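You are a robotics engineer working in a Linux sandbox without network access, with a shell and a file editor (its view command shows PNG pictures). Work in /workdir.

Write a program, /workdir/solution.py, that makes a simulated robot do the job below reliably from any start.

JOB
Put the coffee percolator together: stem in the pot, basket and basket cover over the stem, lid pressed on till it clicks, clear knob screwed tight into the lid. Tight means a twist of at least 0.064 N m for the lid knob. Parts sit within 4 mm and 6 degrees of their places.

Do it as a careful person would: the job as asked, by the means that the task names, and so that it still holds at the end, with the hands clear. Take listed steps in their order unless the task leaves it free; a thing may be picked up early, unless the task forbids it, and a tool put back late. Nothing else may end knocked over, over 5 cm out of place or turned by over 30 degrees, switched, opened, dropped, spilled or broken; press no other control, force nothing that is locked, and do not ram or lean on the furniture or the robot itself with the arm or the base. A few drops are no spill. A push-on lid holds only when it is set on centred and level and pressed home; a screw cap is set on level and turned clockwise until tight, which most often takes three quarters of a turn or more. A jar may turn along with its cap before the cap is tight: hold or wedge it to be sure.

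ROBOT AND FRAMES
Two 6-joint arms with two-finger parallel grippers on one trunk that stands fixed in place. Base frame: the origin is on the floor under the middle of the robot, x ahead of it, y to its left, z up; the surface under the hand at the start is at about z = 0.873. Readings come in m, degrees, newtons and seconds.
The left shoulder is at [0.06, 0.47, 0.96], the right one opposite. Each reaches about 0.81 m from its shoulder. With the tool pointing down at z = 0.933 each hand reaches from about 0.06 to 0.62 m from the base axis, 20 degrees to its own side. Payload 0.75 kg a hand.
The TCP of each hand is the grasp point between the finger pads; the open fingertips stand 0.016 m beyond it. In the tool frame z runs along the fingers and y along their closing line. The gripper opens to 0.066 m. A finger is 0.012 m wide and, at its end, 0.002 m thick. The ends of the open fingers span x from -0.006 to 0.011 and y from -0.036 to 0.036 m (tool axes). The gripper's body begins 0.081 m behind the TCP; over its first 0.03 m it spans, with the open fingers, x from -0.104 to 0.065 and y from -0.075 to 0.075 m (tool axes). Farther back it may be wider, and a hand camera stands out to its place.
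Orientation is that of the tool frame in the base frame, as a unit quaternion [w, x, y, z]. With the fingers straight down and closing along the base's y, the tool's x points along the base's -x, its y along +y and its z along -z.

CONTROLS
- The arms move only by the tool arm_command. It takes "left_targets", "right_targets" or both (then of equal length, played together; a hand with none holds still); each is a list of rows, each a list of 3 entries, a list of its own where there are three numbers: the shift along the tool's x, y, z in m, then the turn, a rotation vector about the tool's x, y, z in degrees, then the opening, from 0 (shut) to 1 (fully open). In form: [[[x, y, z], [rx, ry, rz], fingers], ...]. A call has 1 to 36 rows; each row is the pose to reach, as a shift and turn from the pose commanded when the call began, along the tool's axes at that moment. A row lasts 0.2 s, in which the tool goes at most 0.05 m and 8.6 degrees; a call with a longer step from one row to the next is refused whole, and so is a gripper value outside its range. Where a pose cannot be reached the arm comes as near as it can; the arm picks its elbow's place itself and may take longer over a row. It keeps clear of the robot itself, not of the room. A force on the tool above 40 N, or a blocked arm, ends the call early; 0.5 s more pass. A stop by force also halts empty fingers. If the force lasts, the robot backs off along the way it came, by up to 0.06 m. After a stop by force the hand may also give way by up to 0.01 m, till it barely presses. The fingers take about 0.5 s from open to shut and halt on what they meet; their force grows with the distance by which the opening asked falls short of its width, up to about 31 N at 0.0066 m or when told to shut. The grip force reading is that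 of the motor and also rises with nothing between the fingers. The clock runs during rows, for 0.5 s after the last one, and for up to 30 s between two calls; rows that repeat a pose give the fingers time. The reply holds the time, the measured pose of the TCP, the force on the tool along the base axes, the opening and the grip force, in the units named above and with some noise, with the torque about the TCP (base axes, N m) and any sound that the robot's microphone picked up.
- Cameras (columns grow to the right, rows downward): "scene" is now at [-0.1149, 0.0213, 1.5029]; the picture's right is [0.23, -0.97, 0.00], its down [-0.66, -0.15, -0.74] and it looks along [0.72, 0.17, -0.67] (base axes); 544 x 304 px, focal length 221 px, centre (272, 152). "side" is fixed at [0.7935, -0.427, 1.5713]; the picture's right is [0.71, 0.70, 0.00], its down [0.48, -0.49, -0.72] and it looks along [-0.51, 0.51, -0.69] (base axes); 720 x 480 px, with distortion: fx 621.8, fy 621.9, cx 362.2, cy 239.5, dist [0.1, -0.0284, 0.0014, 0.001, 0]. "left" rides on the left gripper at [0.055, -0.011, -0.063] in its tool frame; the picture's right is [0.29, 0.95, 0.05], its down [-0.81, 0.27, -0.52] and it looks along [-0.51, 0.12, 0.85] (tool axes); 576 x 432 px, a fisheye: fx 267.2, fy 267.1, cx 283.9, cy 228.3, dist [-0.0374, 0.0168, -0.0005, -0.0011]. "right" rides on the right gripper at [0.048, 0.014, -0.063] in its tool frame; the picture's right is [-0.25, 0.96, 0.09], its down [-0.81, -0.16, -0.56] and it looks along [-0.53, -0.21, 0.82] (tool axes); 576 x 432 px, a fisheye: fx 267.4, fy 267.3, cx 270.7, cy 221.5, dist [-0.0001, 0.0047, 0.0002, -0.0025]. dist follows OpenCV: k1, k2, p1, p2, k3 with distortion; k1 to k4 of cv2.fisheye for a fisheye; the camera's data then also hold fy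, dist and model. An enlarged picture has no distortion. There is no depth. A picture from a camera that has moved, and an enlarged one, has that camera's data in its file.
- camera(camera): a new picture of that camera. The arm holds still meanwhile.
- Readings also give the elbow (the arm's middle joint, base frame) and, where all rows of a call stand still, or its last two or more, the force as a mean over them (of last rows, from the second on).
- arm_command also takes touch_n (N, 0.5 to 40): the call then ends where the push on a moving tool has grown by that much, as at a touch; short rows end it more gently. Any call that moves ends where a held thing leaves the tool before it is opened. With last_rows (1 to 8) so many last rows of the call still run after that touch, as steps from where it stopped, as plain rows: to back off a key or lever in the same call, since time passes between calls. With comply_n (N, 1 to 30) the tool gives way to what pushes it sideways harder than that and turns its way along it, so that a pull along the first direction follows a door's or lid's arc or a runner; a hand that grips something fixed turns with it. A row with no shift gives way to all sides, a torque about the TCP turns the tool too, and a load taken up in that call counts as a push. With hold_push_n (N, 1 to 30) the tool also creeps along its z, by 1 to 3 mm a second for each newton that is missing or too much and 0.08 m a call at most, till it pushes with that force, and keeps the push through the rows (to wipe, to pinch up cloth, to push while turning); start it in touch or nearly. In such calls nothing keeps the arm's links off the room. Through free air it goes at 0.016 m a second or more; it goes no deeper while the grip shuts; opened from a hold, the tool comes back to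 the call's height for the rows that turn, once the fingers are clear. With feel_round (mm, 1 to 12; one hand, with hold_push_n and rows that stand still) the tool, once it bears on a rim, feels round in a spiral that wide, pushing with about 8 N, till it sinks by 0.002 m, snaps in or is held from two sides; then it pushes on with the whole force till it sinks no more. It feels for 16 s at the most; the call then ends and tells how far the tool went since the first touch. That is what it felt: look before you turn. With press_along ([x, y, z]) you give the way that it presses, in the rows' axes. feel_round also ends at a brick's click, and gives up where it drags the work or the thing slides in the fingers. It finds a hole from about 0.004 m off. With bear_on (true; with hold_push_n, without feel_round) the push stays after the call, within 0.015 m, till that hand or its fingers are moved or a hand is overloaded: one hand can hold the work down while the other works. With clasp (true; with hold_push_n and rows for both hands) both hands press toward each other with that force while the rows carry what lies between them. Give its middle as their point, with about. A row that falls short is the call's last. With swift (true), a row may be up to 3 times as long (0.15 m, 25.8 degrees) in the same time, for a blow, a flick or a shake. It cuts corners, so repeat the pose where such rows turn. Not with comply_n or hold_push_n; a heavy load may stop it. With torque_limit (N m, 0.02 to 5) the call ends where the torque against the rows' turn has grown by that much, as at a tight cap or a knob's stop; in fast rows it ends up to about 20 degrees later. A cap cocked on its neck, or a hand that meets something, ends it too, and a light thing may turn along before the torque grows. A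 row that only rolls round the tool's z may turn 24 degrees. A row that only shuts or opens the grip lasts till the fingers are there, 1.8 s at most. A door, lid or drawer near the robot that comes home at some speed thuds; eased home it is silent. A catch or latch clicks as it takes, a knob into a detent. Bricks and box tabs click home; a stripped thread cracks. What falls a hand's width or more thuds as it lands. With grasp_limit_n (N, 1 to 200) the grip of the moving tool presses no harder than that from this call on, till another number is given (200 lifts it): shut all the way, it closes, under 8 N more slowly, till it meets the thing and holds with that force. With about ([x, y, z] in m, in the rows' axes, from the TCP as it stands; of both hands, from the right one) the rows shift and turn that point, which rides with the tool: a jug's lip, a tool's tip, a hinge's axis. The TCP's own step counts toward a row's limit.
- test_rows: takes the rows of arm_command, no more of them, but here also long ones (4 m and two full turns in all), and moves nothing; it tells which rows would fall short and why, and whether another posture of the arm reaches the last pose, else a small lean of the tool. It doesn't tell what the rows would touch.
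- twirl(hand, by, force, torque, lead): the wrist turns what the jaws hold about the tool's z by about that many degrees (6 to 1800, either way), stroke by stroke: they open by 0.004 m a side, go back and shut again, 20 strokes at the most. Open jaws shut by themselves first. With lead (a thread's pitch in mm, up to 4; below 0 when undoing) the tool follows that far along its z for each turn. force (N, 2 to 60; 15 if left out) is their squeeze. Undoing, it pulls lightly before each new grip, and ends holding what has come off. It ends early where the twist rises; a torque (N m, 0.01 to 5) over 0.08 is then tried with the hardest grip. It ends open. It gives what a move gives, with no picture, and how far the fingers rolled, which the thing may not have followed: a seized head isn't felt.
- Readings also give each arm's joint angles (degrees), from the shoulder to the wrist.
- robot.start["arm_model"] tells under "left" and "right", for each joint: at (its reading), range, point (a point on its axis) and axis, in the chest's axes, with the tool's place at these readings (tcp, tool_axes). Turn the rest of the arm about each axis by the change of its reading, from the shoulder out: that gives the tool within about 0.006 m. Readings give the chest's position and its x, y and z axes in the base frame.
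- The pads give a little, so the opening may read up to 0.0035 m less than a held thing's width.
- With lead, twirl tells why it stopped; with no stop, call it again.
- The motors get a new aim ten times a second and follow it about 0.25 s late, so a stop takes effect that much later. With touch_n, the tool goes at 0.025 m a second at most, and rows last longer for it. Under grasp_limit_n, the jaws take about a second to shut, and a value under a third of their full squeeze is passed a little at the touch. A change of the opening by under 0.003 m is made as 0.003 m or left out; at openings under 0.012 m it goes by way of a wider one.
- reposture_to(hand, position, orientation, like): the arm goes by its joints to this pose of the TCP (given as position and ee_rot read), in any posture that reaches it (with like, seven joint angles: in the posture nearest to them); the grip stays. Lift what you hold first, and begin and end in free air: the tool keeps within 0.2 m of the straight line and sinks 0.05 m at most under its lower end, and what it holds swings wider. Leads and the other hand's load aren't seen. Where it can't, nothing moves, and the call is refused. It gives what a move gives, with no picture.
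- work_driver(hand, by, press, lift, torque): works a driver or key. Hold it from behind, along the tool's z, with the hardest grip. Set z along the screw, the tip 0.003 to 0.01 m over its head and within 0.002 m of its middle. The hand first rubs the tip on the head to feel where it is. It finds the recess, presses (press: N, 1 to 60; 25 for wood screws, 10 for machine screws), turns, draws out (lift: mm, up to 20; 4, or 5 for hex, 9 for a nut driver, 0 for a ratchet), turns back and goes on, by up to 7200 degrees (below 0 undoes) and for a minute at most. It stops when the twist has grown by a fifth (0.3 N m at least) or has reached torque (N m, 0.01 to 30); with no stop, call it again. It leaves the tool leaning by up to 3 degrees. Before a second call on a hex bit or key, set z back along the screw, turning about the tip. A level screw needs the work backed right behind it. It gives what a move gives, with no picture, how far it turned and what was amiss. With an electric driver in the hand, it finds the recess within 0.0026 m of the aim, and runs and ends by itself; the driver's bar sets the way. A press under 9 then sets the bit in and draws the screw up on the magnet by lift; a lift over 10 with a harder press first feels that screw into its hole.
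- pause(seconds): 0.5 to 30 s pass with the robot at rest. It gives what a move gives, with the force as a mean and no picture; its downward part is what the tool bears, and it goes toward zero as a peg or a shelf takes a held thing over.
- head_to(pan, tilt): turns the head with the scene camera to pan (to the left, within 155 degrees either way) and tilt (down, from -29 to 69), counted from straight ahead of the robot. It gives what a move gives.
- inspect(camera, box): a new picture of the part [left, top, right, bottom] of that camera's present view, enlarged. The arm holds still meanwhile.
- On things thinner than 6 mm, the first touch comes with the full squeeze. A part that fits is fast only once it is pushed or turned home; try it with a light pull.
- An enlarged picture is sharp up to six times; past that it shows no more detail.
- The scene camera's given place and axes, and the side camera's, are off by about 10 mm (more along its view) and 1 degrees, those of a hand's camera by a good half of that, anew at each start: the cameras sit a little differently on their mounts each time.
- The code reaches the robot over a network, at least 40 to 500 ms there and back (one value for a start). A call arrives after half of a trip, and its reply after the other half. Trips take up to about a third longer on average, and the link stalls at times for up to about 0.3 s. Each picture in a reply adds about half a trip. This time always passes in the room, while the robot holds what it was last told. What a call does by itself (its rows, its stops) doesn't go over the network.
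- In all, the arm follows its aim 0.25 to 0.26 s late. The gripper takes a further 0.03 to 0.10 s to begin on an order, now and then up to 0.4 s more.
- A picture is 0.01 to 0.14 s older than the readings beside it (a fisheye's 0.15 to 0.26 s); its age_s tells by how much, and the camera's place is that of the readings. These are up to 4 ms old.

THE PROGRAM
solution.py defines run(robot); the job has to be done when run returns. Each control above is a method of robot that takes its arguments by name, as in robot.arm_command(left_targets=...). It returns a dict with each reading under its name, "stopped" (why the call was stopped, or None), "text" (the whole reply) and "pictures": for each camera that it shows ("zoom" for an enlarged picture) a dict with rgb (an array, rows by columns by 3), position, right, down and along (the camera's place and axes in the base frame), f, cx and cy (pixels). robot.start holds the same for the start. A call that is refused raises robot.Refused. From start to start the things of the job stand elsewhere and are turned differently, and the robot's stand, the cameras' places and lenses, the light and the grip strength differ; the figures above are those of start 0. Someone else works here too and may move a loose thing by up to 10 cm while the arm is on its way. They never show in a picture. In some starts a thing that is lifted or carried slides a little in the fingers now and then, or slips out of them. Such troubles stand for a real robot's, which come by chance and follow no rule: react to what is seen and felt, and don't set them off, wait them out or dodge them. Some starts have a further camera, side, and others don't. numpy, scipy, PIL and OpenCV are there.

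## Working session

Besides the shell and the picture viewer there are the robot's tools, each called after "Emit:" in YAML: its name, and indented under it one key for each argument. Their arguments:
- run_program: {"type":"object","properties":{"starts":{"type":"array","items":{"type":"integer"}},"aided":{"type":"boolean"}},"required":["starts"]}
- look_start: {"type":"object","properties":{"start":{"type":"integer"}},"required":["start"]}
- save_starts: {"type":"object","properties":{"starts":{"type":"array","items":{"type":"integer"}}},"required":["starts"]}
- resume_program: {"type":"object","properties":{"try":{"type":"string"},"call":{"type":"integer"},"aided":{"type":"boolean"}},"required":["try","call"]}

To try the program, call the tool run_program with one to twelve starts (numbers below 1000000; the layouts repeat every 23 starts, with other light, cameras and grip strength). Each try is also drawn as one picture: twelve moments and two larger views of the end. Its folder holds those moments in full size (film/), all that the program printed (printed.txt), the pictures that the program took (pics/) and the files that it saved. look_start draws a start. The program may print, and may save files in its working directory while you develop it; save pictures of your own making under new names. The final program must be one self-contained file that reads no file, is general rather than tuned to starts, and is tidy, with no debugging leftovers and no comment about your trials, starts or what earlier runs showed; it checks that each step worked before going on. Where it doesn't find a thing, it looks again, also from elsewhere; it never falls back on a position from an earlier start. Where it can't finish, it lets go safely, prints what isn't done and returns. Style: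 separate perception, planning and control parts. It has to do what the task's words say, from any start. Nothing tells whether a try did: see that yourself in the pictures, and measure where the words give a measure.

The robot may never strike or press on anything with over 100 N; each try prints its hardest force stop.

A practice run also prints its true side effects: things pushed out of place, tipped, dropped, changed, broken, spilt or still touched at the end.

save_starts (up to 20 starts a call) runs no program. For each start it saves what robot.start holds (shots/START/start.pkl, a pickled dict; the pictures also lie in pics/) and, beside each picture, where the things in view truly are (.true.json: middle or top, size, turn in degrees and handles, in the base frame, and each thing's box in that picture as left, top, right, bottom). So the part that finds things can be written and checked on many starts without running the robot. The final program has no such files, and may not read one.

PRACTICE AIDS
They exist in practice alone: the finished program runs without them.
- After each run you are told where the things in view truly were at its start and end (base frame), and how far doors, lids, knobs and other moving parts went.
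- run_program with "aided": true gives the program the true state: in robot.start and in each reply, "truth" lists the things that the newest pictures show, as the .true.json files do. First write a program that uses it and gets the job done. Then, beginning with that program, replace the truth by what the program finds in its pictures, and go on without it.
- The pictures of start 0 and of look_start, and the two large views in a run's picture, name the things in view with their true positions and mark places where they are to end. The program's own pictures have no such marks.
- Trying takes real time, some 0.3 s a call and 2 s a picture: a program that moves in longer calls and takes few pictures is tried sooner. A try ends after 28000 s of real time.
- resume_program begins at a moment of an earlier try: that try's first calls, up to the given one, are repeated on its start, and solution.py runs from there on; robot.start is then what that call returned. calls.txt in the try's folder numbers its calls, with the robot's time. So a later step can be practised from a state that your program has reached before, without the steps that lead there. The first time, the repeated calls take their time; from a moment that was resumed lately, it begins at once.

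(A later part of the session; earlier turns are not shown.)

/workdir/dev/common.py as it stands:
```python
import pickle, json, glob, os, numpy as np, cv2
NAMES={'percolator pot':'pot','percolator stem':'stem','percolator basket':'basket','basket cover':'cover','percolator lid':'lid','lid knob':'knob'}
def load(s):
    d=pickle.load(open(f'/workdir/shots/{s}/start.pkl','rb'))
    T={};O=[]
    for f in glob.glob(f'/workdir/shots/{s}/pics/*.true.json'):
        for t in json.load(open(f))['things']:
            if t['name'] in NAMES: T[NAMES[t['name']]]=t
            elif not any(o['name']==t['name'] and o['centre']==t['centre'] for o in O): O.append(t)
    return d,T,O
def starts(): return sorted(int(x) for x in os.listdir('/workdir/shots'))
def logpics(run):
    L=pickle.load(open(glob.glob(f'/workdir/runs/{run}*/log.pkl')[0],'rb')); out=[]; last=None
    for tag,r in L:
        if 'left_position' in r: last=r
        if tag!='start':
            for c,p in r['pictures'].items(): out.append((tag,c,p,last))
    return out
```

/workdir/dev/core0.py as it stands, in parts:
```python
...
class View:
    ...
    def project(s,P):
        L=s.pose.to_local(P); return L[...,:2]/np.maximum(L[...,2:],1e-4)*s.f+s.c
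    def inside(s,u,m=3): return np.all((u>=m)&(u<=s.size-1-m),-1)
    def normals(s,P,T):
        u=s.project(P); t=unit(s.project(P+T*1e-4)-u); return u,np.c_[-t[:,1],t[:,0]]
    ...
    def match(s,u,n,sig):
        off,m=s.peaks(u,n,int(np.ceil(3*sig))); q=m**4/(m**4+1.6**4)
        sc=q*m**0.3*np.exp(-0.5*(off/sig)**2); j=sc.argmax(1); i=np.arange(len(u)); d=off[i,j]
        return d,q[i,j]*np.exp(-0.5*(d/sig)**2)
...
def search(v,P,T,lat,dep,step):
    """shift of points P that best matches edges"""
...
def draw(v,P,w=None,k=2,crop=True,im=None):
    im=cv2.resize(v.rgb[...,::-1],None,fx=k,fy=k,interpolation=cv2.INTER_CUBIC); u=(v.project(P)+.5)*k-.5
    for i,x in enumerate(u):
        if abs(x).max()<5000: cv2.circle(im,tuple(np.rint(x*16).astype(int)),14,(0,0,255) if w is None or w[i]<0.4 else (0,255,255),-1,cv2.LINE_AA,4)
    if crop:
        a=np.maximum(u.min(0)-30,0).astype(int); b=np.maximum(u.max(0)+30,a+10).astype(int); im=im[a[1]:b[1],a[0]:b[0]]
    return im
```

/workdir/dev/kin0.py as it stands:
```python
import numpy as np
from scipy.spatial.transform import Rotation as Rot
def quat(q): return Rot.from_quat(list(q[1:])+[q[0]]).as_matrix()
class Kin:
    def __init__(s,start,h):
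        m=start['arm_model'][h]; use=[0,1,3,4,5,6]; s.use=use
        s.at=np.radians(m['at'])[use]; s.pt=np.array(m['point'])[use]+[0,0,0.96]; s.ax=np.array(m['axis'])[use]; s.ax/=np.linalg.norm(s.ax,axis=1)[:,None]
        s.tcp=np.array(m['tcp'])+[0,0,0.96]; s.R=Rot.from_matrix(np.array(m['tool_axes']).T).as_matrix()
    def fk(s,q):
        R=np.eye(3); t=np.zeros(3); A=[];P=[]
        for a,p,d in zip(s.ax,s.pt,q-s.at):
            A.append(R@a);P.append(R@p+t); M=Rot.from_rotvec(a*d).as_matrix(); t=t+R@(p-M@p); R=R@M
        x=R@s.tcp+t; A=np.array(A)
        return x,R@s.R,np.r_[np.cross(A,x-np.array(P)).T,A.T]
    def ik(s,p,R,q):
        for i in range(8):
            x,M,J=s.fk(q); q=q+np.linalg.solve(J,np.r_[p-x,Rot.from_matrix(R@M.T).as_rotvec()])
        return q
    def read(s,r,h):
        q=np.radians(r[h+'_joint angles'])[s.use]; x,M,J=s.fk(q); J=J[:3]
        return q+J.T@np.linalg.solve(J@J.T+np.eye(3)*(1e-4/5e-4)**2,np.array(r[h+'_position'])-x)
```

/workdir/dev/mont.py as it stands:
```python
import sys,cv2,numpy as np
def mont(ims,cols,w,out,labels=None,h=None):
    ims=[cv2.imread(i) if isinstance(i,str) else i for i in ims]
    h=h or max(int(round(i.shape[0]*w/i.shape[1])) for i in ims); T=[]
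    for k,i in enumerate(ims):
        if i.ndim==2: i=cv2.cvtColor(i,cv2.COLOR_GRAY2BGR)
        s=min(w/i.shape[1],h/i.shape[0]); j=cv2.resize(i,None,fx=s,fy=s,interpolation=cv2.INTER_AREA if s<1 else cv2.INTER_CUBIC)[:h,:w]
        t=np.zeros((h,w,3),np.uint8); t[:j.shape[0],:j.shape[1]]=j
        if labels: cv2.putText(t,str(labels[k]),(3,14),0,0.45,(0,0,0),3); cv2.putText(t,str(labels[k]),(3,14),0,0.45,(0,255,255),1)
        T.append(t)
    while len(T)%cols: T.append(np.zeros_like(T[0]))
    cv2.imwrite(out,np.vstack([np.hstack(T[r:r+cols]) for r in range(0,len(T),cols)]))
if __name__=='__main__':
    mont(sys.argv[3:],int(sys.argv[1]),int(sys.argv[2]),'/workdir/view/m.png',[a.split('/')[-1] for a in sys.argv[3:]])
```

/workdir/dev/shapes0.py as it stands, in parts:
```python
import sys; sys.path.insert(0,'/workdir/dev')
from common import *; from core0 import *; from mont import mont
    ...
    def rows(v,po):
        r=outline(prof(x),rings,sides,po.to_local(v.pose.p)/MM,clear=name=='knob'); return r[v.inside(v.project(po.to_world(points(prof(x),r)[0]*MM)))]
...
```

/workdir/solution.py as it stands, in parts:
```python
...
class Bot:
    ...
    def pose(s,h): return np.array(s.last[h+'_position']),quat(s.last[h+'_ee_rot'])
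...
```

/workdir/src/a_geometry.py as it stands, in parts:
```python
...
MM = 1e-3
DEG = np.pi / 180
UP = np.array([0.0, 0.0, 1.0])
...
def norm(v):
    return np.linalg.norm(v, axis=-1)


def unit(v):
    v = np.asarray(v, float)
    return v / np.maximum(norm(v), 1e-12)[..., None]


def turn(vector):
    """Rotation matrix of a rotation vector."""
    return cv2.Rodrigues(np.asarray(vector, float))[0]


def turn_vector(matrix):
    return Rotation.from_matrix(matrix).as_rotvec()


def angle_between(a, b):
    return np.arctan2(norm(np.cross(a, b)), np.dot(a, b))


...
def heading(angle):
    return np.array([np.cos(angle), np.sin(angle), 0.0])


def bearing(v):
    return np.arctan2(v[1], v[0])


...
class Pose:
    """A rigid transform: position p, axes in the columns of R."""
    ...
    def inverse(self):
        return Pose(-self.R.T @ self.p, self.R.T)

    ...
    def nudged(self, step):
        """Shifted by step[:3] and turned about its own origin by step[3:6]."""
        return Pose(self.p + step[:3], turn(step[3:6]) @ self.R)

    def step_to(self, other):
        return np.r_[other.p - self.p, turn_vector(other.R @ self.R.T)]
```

View /workdir/view/m.png

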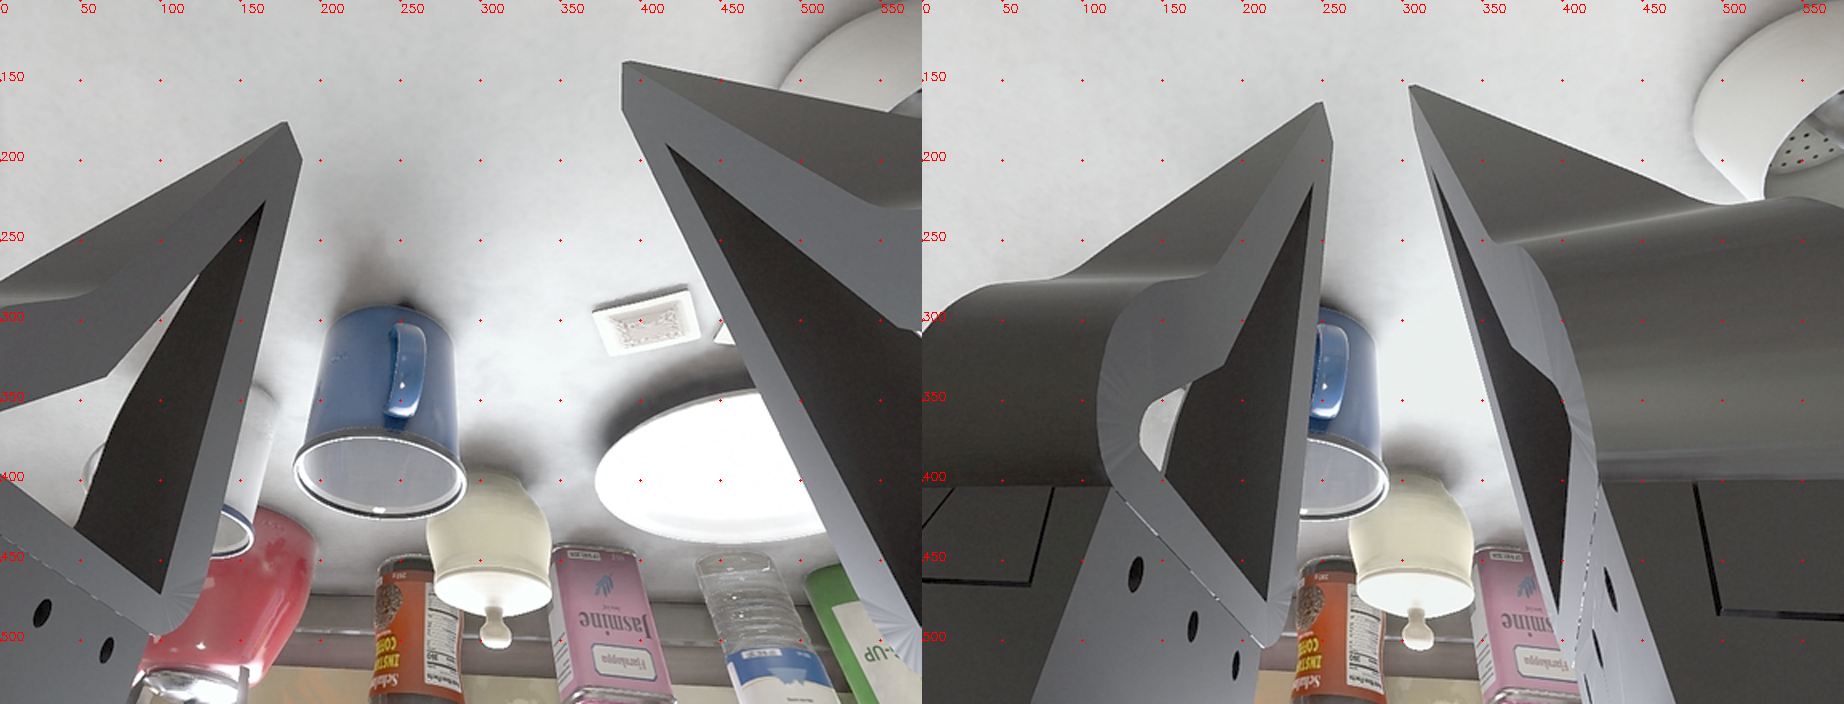

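```bash
cd /workdir; cat > dev/fing0.py <<'E'
import sys; sys.path.insert(0,'/workdir/dev')
from common import *; from core0 import *; from mont import mont
from kin0 import quat
from scipy.optimize import least_squares
np.set_printoptions(precision=2,suppress=True,linewidth=200)
P=logpics('004')
ob={(1,-1):dict(A=(287,122),A2=(282,122),B=(302,159),C=(265,201),D=(160,594),E=(107,376),F=(100,287),G=(196,600)),
(1,1):dict(A=(623,62),A2=(630,61),B=(622,109),C=(666,143),E=(898,326),F=(872,203),G=(863,605)),
(5,-1):dict(A=(1322,102),A2=(1317,102),B=(1333,141),C=(1313,184),D=(1265,601),E=(1223,365),F=(1213,270),G=(1288,606),H=(1080,266)),
(5,1):dict(A=(1409,86),A2=(1415,85),B=(1414,128),C=(1433,168),D=(1558,614),E=(1511,345),F=(1485,238),G=(1550,620),H=(1685,198))}
names=list(ob[5,1]); gap={1:66,3:39.6,5:16.5,7:0}
def toolview(p,r,h):
    T=Pose(r[h+'_position'],quat(r[h+'_ee_rot'])); v=View(p); v.pose=T.inverse()@v.pose; return v
V={i:toolview(P[i][2],P[i][3],'right') for i in gap}; m0=V[1].pose
def res(x):
    out=[x[:3]/20,x[3:6]/0.3,(x[8]-16)*10,(x[6]+x[12])*10]
    for (i,s),d in ob.items():
        V[i].pose=m0.nudged(np.r_[x[:3]*MM,x[3:6]*DEG])
        for k,u in d.items():
            p=x[6+3*names.index(k):][:3]; out.append(V[i].project(np.array([p[0],s*(p[1]+gap[i]/2),p[2]])*MM)-[(u[0]-(922 if i==5 else 0))/1.6,u[1]/1.6+100])
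    return np.hstack(out)
r=least_squares(res,np.r_[np.zeros(6),np.tile([0,0,0],len(names))]); print(r.x[:6],np.std(r.fun))
for k,p in zip(names,r.x[6:].reshape(-1,3)): print(k,p)
X=r.x[6:].reshape(-1,3).copy()
EDGES=[('A2','H'),('A','B'),('B','G'),('C','D'),('C','E'),('A','F')]
def pts(X,g):
    P=[];T=[]
    for s in(-1,1):
        for a,b in EDGES:
            p,q=[(X[names.index(k)]+[0,g/2,0])*[1,s,1]*MM for k in(a,b)]; f=np.linspace(.2,.8,10) if b=='B' else np.linspace(.06,.85,24)
            P.append(p+f[:,None]*(q-p)); T.append(np.tile(unit(q-p),(len(f),1)))
    return np.vstack(P),np.vstack(T)
def undist(p):
    K=np.array([[p['f'],0,p['cx']-.5],[0,p['fy'],p['cy']-.5],[0,0,1]]); N=np.array([[280,0,287.5],[0,280,215.5],[0,0,1.]])
    m=cv2.fisheye.initUndistortRectifyMap(K,np.array(p['dist']),np.eye(3),N,(576,500),cv2.CV_32FC1); q=dict(p); q.update(rgb=cv2.remap(p['rgb'],*m,cv2.INTER_CUBIC),f=280,cx=288,cy=216); return q
items=[]
for s in starts():
    d=load(s)[0]
    for h in('left','right'):
        v=toolview(undist(d['pictures'][h]),d,h); m=v.pose; Pn,T=pts(X,66); sh,sc=search(v,Pn,T,0.014,0.02,0.001); items.append([[(v,66)],m,np.r_[-sh,0,0,0]])
items.append([[(V[i],gap[i]) for i in(1,3,5)],m0,np.r_[r.x[:3]*MM,r.x[3:6]*DEG]])
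X0=X.copy(); n=X.size
for it,sig in enumerate([4,3,3,2,2,2,1.5,1.5,1.5,1,1,1,1,1]):
    N=n+6*len(items); H=np.zeros((N,N)); g=np.zeros(N); Wm=[];ims=[]
    for k,(vs,m,e) in enumerate(items):
        ix=np.r_[np.arange(n),n+6*k+np.arange(6)]
        for v,gp in vs:
            v.pose=m.nudged(e); Pn,T=pts(X,gp); u,nn=v.normals(Pn,T); d,w=v.match(u,nn,sig); w=w*v.inside(u); J=np.zeros((len(u),n+6))
            for j in range(n): J[:,j]=((v.project(pts(X+np.eye(n)[j].reshape(-1,3)*.01,gp)[0])-u)*nn).sum(1)/.01
            for j in range(6): v.pose=m.nudged(e+np.eye(6)[j]*1e-5); J[:,n+j]=((v.project(Pn)-u)*nn).sum(1)/1e-5
            v.pose=m.nudged(e); ww=w/sig**2*(4 if len(vs)>1 else 1); H[np.ix_(ix,ix)]+=J.T@(J*ww[:,None]); g[ix]+=J.T@(ww*d); Wm.append(w.mean()); ims.append((v,Pn,w))
        pw=np.r_[[1/.005**2]*3,[1/(.5*DEG)**2]*3]; H[ix[n:],ix[n:]]+=pw; g[ix[n:]]-=pw*e
    C=np.kron(np.eye(len(names))-1/len(names),np.eye(3))*(1 if it>2 else 1e4)+np.eye(n)*1e-3; H[:n,:n]+=C; g[:n]+=C@(X0-X).ravel()
    st=np.linalg.solve(H,g); X+=st[:n].reshape(-1,3)
    for k,i in enumerate(items): i[2]=i[2]+st[n+6*k:][:6]
for k,p in zip(names,X): print(k,p)
E=np.array([np.r_[i[1].R.T@i[2][:3]/MM,i[1].R.T@i[2][3:]/DEG] for i in items]); print(E.mean(0),E.std(0),abs(E).max(0)); print(np.array(Wm)); print(items[0][2]*1e3,items[1][2]*1e3,items[-1][2]*1e3)
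mont([draw(*ims[i],crop=False) for i in (0,5,-3,-1)],4,450,'/workdir/view/m.png')
E
time python3 dev/fing0.py
```

```text
[  4.33  -5.25 -15.48   0.34  -0.    -0.5 ] 1.7974241018914223
A [ 4.84  0.77 16.  ]
A2 [ 4.88  1.92 16.07]
B [-4.84  0.52 15.68]
C [-1.8   2.62 -2.51]
D [-20.51   7.62 -57.35]
E [  7.2    6.44 -45.14]
F [ 16.17   5.66 -39.66]
G [-30.56   7.52 -54.46]
H [ 15.86  23.67 -36.88]
A [ 7.34  0.36 18.09]
A2 [ 7.01  2.22 18.51]
B [-2.54  0.19 17.77]
C [0.94 2.21 0.14]
D [-18.54   7.55 -54.89]
E [  9.46   6.55 -42.77]
F [ 17.89   6.43 -37.32]
G [-27.74   7.18 -52.33]
H [ 17.71  25.05 -34.03]
[ 0.27  0.28  0.14 -0.01  0.08 -0.05] [3.66 3.15 7.19 0.34 0.32 0.34] [ 8.02  6.92 17.58  0.65  0.76  0.72]
[0.87 0.89 0.85 0.85 0.84 0.79 0.81 0.9  0.88 0.82 0.91 0.87 0.89 0.85 0.91 0.89 0.89 0.86 0.81 0.87 0.96 0.89 0.84 0.87 0.92 0.95 0.94 0.85 0.78 0.91 0.96 0.9  0.87 0.97 0.89 0.91 0.82 0.9  0.8
 0.9  0.81 0.87 0.82 0.92 0.82 0.93 0.84 0.89 0.64 0.91 0.83 0.79 0.83 0.85 0.88 0.91 0.92 0.89 0.92]
[ 2.28 -4.49 -6.21  0.74  0.66  5.86] [  6.81  -4.8  -12.05  11.28  -7.02  -3.6 ] [  6.45  -4.49 -12.06  12.29  -4.55  -1.87]
real	0m35.357s
user	0m34.203s
sys	0m1.478s
```

View /workdir/view/m.png

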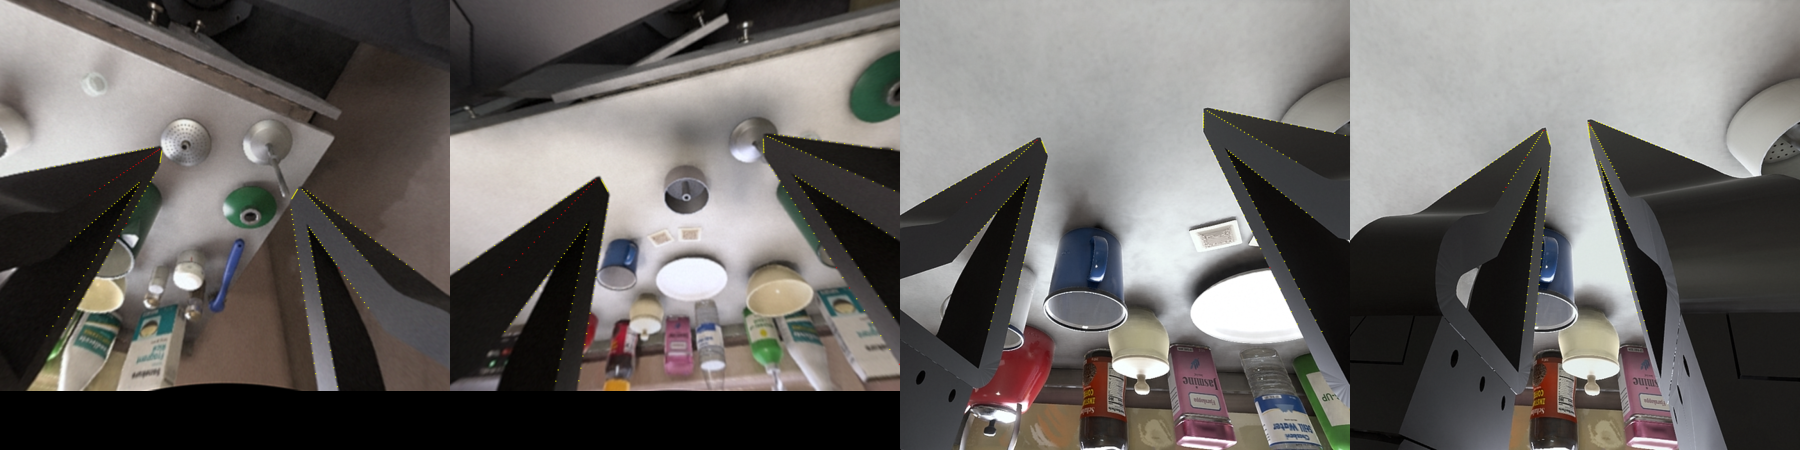

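```bash
cd /workdir; cat > src/d_kinematics.py <<'E'
# ---------------------------------------------------------------------------
# Planning: the arm's kinematics
# ---------------------------------------------------------------------------

JOINTS = [0, 1, 3, 4, 5, 6]


class Chain:
    """Waist, shoulder, elbow and a spherical wrist, sized from the arm model."""

    def __init__(self, start, side):
        model = start["arm_model"][side]
        points = np.array(model["point"]) + start["chest position"]
        upper = points[3] - points[1]
        self.shoulder = points[1]
        self.mirror = np.sign(model["axis"][0][2])
        self.upper = norm(upper)
        self.fore = norm(points[5] - points[3])
        self.hand = norm(np.array(model["tcp"]) - model["point"][5])
        self.crank = angle_between(upper, UP) * np.sign(upper[0]) - model["at"][1] * DEG
        self.limits = np.array(model["range"])[JOINTS].T * DEG

    def skeleton(self, q):
        """Elbow, wrist and tool pose at the joint angles q."""
        out = heading(self.mirror * q[0])
        lean, slope = q[1] + self.crank, q[1] + q[2]
        elbow = self.shoulder + self.upper * (out * np.sin(lean) + UP * np.cos(lean))
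        wrist = elbow + self.fore * (out * np.sin(slope) + UP * np.cos(slope))
        R = (turn([0, 0, self.mirror * q[0]]) @ turn([0, slope, 0])
             @ turn([0, 0, self.mirror * q[3]]) @ turn([0, q[4], 0])
             @ turn([0, 0, self.mirror * q[5]]))
        return elbow, wrist, Pose(wrist + self.hand * R[:, 2], R)

    def forward(self, q):
        return self.skeleton(q)[2]

    def slack(self, tool):
        """How much farther the arm could stretch at this tool pose."""
        return self.upper + self.fore - norm(tool.p - self.hand * tool.axis - self.shoulder)

    def inverse(self, tool):
        """Joint angles for a tool pose, elbow up; None where it is out of reach."""
        span = tool.p - self.hand * tool.axis - self.shoulder
        cosine = (span @ span - self.upper ** 2 - self.fore ** 2) / (2 * self.upper * self.fore)
        if abs(cosine) > 0.99:
            return None
        bend = np.arccos(cosine)
        lean = (np.arctan2(norm(span[:2]), span[2])
                - np.arctan2(self.fore * np.sin(bend), self.upper + self.fore * cosine))
        W = (turn([0, 0, bearing(span)]) @ turn([0, lean + bend, 0])).T @ tool.R
        q = np.array([self.mirror * bearing(span), lean - self.crank, bend + self.crank,
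                      self.mirror * np.arctan2(W[1, 2], W[0, 2]), np.arccos(min(W[2, 2], 1.0)),
                      self.mirror * np.arctan2(W[2, 1], -W[2, 0])])
        within = np.all(q > self.limits[0] + 2 * DEG) and np.all(q < self.limits[1] - 2 * DEG)
        return q if within else None

    def jacobian(self, q):
        here = self.forward(q)
        return np.array([here.step_to(self.forward(q + step)) for step in np.eye(6) * 1e-5]).T / 1e-5
E
cat > dev/t_ctrl.py <<'E'
import pickle
def run(robot):
    side='left'; ch=Chain(robot.start,side); LOG=[]
    S=dict(lag=np.zeros(6),d=np.array([0.33,0.75,0.6,0.4,0.2,0.35])*DEG,q=None,sgn=np.zeros(6))
    def read(r):
        q=np.array(r[side+'_joint angles'])[JOINTS]*DEG; J=ch.jacobian(q)[:3]
        return q+J.T@np.linalg.solve(J@J.T+np.eye(3)*0.04,r[side+'_position']-ch.forward(q).p)
    S['q']=read(robot.start); print((ch.forward(S['q']).p-robot.start[side+'_position'])/MM,(ch.inverse(ch.forward(S['q']))-S['q'])/DEG)
    def go(qd,n=1,hold=0,thr=0.05*DEG,tag=''):
        q=S['q']; dq=qd-q; mv=abs(dq)>thr; lag=np.where(mv,np.sign(dq)*S['d'],S['lag']*0.8); dq=dq*mv
        base=ch.forward(q+S['lag']).inverse(); rows=[]
        for k in range(1,n+1):
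            T=base@ch.forward(q+dq*k/n+lag); rows.append([list(T.p),list(turn_vector(T.R)/DEG),1])
        r=robot.arm_command(**{side+'_targets':rows+rows[-1:]*hold}); q1=read(r)
        LOG.append((tag,q,dq,S['lag'].copy(),lag.copy(),q1,n,hold,r[side+'_contact_force'],r[side+'_wrist_torque']))
        new=q+dq+lag-q1; moved=abs(q1-q)>0.08*DEG
        S['lag']=np.where(moved,np.sign(q1-q)*S['d'],new); S['q']=q1
    rng=np.random.default_rng(0)
    T0=Pose([0.40,0.14,1.07],turn([0,0,-45*DEG])@np.diag([-1.,1,-1])); q0=ch.inverse(T0)
    go(q0,10)
    for n,hold in ((1,0),(3,0),(3,2)):
        for i in range(30):
            sc=rng.choice([0.2,0.5,1.5]); go(S['q']*0.8+0.2*q0+rng.normal(size=6)*sc*DEG,n,hold,tag='j')
    pickle.dump(LOG,open('ctl.pkl','wb'))
E
cat src/a_geometry.py src/d_kinematics.py dev/t_ctrl.py > solution.py
```

```text
(no output)
```

Emit:
run_program:
  starts: [0,1,4]
  aided: true

```text
start 0: the program ran to its end; ended at 126 s after 91 calls; force stops 0; side effects: none; picture: runs/006_start0/film.png
truly, at the start (base frame, m): percolator pot middle [0.541, 0.065, 0.941], turned -45.0 degrees; percolator stem middle [0.358, 0.275, 0.945], turned -163.0 degrees; percolator basket middle [0.449, -0.141, 0.896], turned 26.0 degrees; basket cover middle [0.395, 0.148, 0.883], turned -98.0 degrees; percolator lid middle [0.489, 0.288, 0.89], turned -48.0 degrees; lid knob middle [0.339, 0.007, 0.888], turned 55.0 degrees; tea bag middle [0.582, -0.167, 0.877]; tea strainer middle [0.342, -0.152, 0.735], turned -86.0 degrees; tea bag middle [0.572, -0.231, 0.877]; wooden spoon middle [0.343, 0.15, 0.72], turned -94.0 degrees; dial middle [0.667, 0.213, 0.921], turned to 0.0 degrees (shut 0.0, open 355.0); utensil drawer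 middle [0.419, 0.024, 0.744], slid to 0.0425 (shut 0.0, open 0.36); kitchen timer middle [0.667, 0.213, 0.891], turned -82.0 degrees
truly, at the end (base frame, m): percolator pot middle [0.541, 0.065, 0.941], turned -45.0 degrees; percolator stem middle [0.358, 0.275, 0.945], turned -163.0 degrees; percolator basket middle [0.449, -0.141, 0.896], turned 26.0 degrees; basket cover middle [0.395, 0.148, 0.883], turned -98.0 degrees; percolator lid middle [0.489, 0.288, 0.89], turned -48.0 degrees; lid knob middle [0.339, 0.007, 0.888], turned 55.0 degrees; dial middle [0.667, 0.213, 0.921], turned to 0.0 degrees (shut 0.0, open 355.0); kitchen timer middle [0.667, 0.213, 0.891], turned -82.0 degrees; utensil drawer middle [0.419, 0.024, 0.744], slid to 0.0425 (shut 0.0, open 0.36); wooden spoon middle [0.343, 0.15, 0.72], turned -94.0 degrees; salt shaker middle [0.729, 0.152, 0.917], turned -93.0 degrees; pepper shaker middle [0.747, 0.244, 0.917], turned -96.0 degrees; dish brush middle [0.694, 0.301, 0.892], turned 1.0 degrees; cereal bowl middle [0.749, 0.018, 0.909], turned -66.0 degrees; tea bag middle [0.582, -0.167, 0.877]; tea strainer middle [0.342, -0.152, 0.735], turned -86.0 degrees
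truly, parts that move: dial turns from 0 (shut) to 355 (open) degrees: 0 at the start, 0 to 0 on the way, 0 at the end; utensil drawer slides from 0 (shut) to 360 (open) mm: 42.5 at the start, 42.5 to 42.5 on the way, 42.5 at the end
[-0.03444809  0.07568848  0.01828077] [ 0.00000000e+00 -1.19270801e-14  5.08888749e-14 -7.46219006e-16
 -3.81666562e-14  0.00000000e+00]

start 1: the program ran to its end; ended at 131 s after 91 calls; force stops 0; side effects: none; picture: runs/006_start1/film.png
truly, at the start (base frame, m): percolator pot middle [0.497, 0.04, 0.939], turned -78.0 degrees; percolator stem middle [0.366, 0.245, 0.943], turned 49.0 degrees; percolator basket middle [0.499, 0.213, 0.892], turned -107.0 degrees; basket cover middle [0.381, 0.106, 0.879], turned -98.0 degrees; percolator lid middle [0.474, -0.181, 0.886], turned 72.0 degrees; lid knob middle [0.341, -0.021, 0.884], turned 35.0 degrees; dial middle [0.644, 0.181, 0.917], turned to 0.0 degrees (shut 0.0, open 355.0); kitchen timer middle [0.644, 0.181, 0.886], turned -112.0 degrees; tea bag middle [0.596, -0.203, 0.872]; tea bag middle [0.587, -0.267, 0.872]
truly, at the end (base frame, m): percolator pot middle [0.497, 0.04, 0.939], turned -78.0 degrees; percolator stem middle [0.366, 0.245, 0.943], turned 49.0 degrees; percolator basket middle [0.499, 0.213, 0.892], turned -107.0 degrees; basket cover middle [0.381, 0.106, 0.879], turned -98.0 degrees; percolator lid middle [0.474, -0.181, 0.886], turned 72.0 degrees; lid knob middle [0.341, -0.021, 0.884], turned 35.0 degrees; dial middle [0.644, 0.181, 0.917], turned to 0.0 degrees (shut 0.0, open 355.0); kitchen timer middle [0.644, 0.181, 0.886], turned -112.0 degrees; utensil drawer middle [0.472, -0.019, 0.739], slid to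 0.0 (shut 0.0, open 0.36); pepper shaker middle [0.754, 0.21, 0.913], turned -95.0 degrees; dish brush middle [0.719, 0.27, 0.889], turned -5.0 degrees; tea bag middle [0.596, -0.203, 0.872]; salt shaker middle [0.799, 0.119, 0.913], turned -123.0 degrees; tea bag middle [0.587, -0.267, 0.872]
truly, parts that move: dial turns from 0 (shut) to 355 (open) degrees: 0 at the start, 0 to 0 on the way, 0 at the end; utensil drawer slides from 0 (shut) to 360 (open) mm: 0 at the start, 0 to 0 on the way, 0 at the end
[-0.03291385  0.05058713  0.0084724 ] [ 0.00000000e+00  7.95138670e-15 -2.54444375e-14 -8.44834837e-16
  1.27222187e-14  0.00000000e+00]

start 4: the program ran to its end; ended at 109 s after 91 calls; force stops 0; side effects: none; picture: runs/006_start4/film.png
truly, at the start (base frame, m): percolator pot middle [0.513, 0.063, 0.941], turned -94.0 degrees; percolator stem middle [0.324, 0.269, 0.945], turned 164.0 degrees; percolator basket middle [0.456, 0.29, 0.896], turned -93.0 degrees; basket cover middle [0.37, 0.173, 0.884], turned -68.0 degrees; percolator lid middle [0.382, -0.037, 0.89], turned 97.0 degrees; lid knob middle [0.307, 0.115, 0.888], turned -174.0 degrees; dial middle [0.609, 0.268, 0.922], turned to 0.0 degrees (shut 0.0, open 355.0); tea bag middle [0.582, -0.113, 0.877]; kitchen timer middle [0.609, 0.268, 0.891], turned -82.0 degrees; tea bag middle [0.582, -0.178, 0.877]; utensil drawer middle [0.434, 0.053, 0.744], slid to 0.0 (shut 0.0, open 0.36); enamel mug middle [0.571, -0.268, 0.912], turned 158.0 degrees
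truly, at the end (base frame, m): percolator pot middle [0.513, 0.063, 0.941], turned -94.0 degrees; percolator stem middle [0.324, 0.269, 0.945], turned 164.0 degrees; percolator basket middle [0.456, 0.29, 0.896], turned -93.0 degrees; basket cover middle [0.37, 0.173, 0.884], turned -68.0 degrees; percolator lid middle [0.382, -0.037, 0.89], turned 97.0 degrees; lid knob middle [0.307, 0.115, 0.888], turned -174.0 degrees; dial middle [0.609, 0.268, 0.922], turned to 0.0 degrees (shut 0.0, open 355.0); kitchen timer middle [0.609, 0.268, 0.891], turned -82.0 degrees; utensil drawer middle [0.434, 0.053, 0.744], slid to 0.0 (shut 0.0, open 0.36); salt shaker middle [0.694, 0.234, 0.915], turned -35.0 degrees; pepper shaker middle [0.684, 0.318, 0.915], turned -87.0 degrees; tea bag middle [0.582, -0.113, 0.877]; cereal bowl middle [0.743, 0.123, 0.91], turned -119.0 degrees; dish brush middle [0.641, 0.373, 0.893], turned 3.0 degrees; tea bag middle [0.582, -0.178, 0.877]; enamel mug middle [0.571, -0.268, 0.912], turned 158.0 degrees
truly, parts that move: dial turns from 0 (shut) to 355 (open) degrees: 0 at the start, 0 to 0 on the way, 0 at the end; utensil drawer slides from 0 (shut) to 360 (open) mm: 0 at the start, 0 to 0 on the way, 0 at the end
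[ 0.02025775 -0.07118009  0.02148909] [-6.36110936e-15 -2.30590214e-14  3.81666562e-14 -6.28967112e-16
 -1.27222187e-14 -1.27222187e-14]
```

```bash
cd /workdir; python3 - <<'E'
import sys; sys.path.insert(0,'dev')
from common import *
from mont import mont
np.set_printoptions(precision=2,suppress=True,linewidth=200)
ims=[]
for f in sorted(glob.glob('runs/006*/ctl.pkl')):
    L=pickle.load(open(f,'rb'))[1:]
    dq=np.degrees([l[2] for l in L]); got=np.degrees([l[5]-l[1] for l in L]); lag=np.degrees([l[3] for l in L])
    rev=np.sign(dq)!=np.sign(lag); e=(got-dq)*np.sign(dq)
    for a in range(3):
        s=slice(30*a,30*a+30)
        print(f[5:15],a,'same',np.array([e[s,j][~rev[s,j]].mean() for j in range(6)]),np.array([e[s,j][~rev[s,j]].std() for j in range(6)]),'rev',np.array([e[s,j][rev[s,j]].mean() for j in range(6)]),np.array([e[s,j][rev[s,j]].std() for j in range(6)]))
    for j in range(6):
        im=np.full((250,300,3),255,np.uint8); cv2.line(im,(0,125),(300,125),(200,200,200))
        for x,y,r in zip(abs(dq[:,j]),e[:,j],rev[:,j]): cv2.circle(im,(int(min(x*150,295)),int(125-y*200)),2,(0,0,255) if r else (255,0,0),-1)
        ims.append(im)
mont(ims,6,300,'view/m.png')
E
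```

```text
006_start0 0 same [ 0.    0.02 -0.05 -0.04 -0.02 -0.01] [0.17 0.23 0.36 0.19 0.36 0.22] rev [ 0.08  0.15  0.49  0.35  0.2  -0.  ] [0.16 0.23 0.46 0.29 0.39 0.21]
006_start0 1 same [0.03 0.11 0.16 0.05 0.11 0.  ] [0.17 0.2  0.63 0.18 0.2  0.27] rev [ 0.02  0.07  0.41  0.46  0.35 -0.03] [0.13 0.21 0.49 0.18 0.36 0.18]
006_start0 2 same [ 0.    0.02 -0.    0.01  0.01  0.  ] [0.11 0.22 0.48 0.2  0.3  0.16] rev [0.01 0.06 0.74 0.57 0.21 0.09] [0.13 0.23 0.38 0.19 0.23 0.12]
006_start1 0 same [ 0.01  0.12 -0.01  0.02  0.23 -0.05] [0.15 0.17 0.28 0.15 0.26 0.19] rev [0.17 0.01 0.35 0.41 0.24 0.1 ] [0.13 0.24 0.4  0.22 0.26 0.21]
006_start1 1 same [ 0.02  0.04 -0.09  0.05 -0.02  0.01] [0.11 0.28 0.3  0.13 0.26 0.21] rev [0.02 0.05 0.83 0.44 0.21 0.04] [0.13 0.24 0.58 0.17 0.27 0.3 ]
006_start1 2 same [ 0.02 -0.01 -0.01 -0.03  0.03  0.01] [0.08 0.24 0.15 0.2  0.27 0.13] rev [0.05 0.22 0.68 0.47 0.18 0.07] [0.09 0.17 0.42 0.24 0.33 0.13]
006_start4 0 same [-0.03  0.08  0.23 -0.04 -0.01  0.04] [0.25 0.2  0.29 0.16 0.2  0.21] rev [0.04 0.25 0.48 0.42 0.12 0.13] [0.13 0.25 0.46 0.29 0.21 0.29]
006_start4 1 same [ 0.    0.19  0.07 -0.02  0.01 -0.05] [0.15 0.22 0.49 0.19 0.33 0.13] rev [-0.08  0.14  0.77  0.44  0.42  0.05] [0.12 0.15 0.4  0.16 0.23 0.17]
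006_start4 2 same [ 0.02 -0.12 -0.02  0.02  0.07 -0.02] [0.09 0.22 0.33 0.21 0.3  0.19] rev [-0.02  0.19  0.57  0.47  0.22  0.08] [0.11 0.19 0.37 0.21 0.26 0.19]
```

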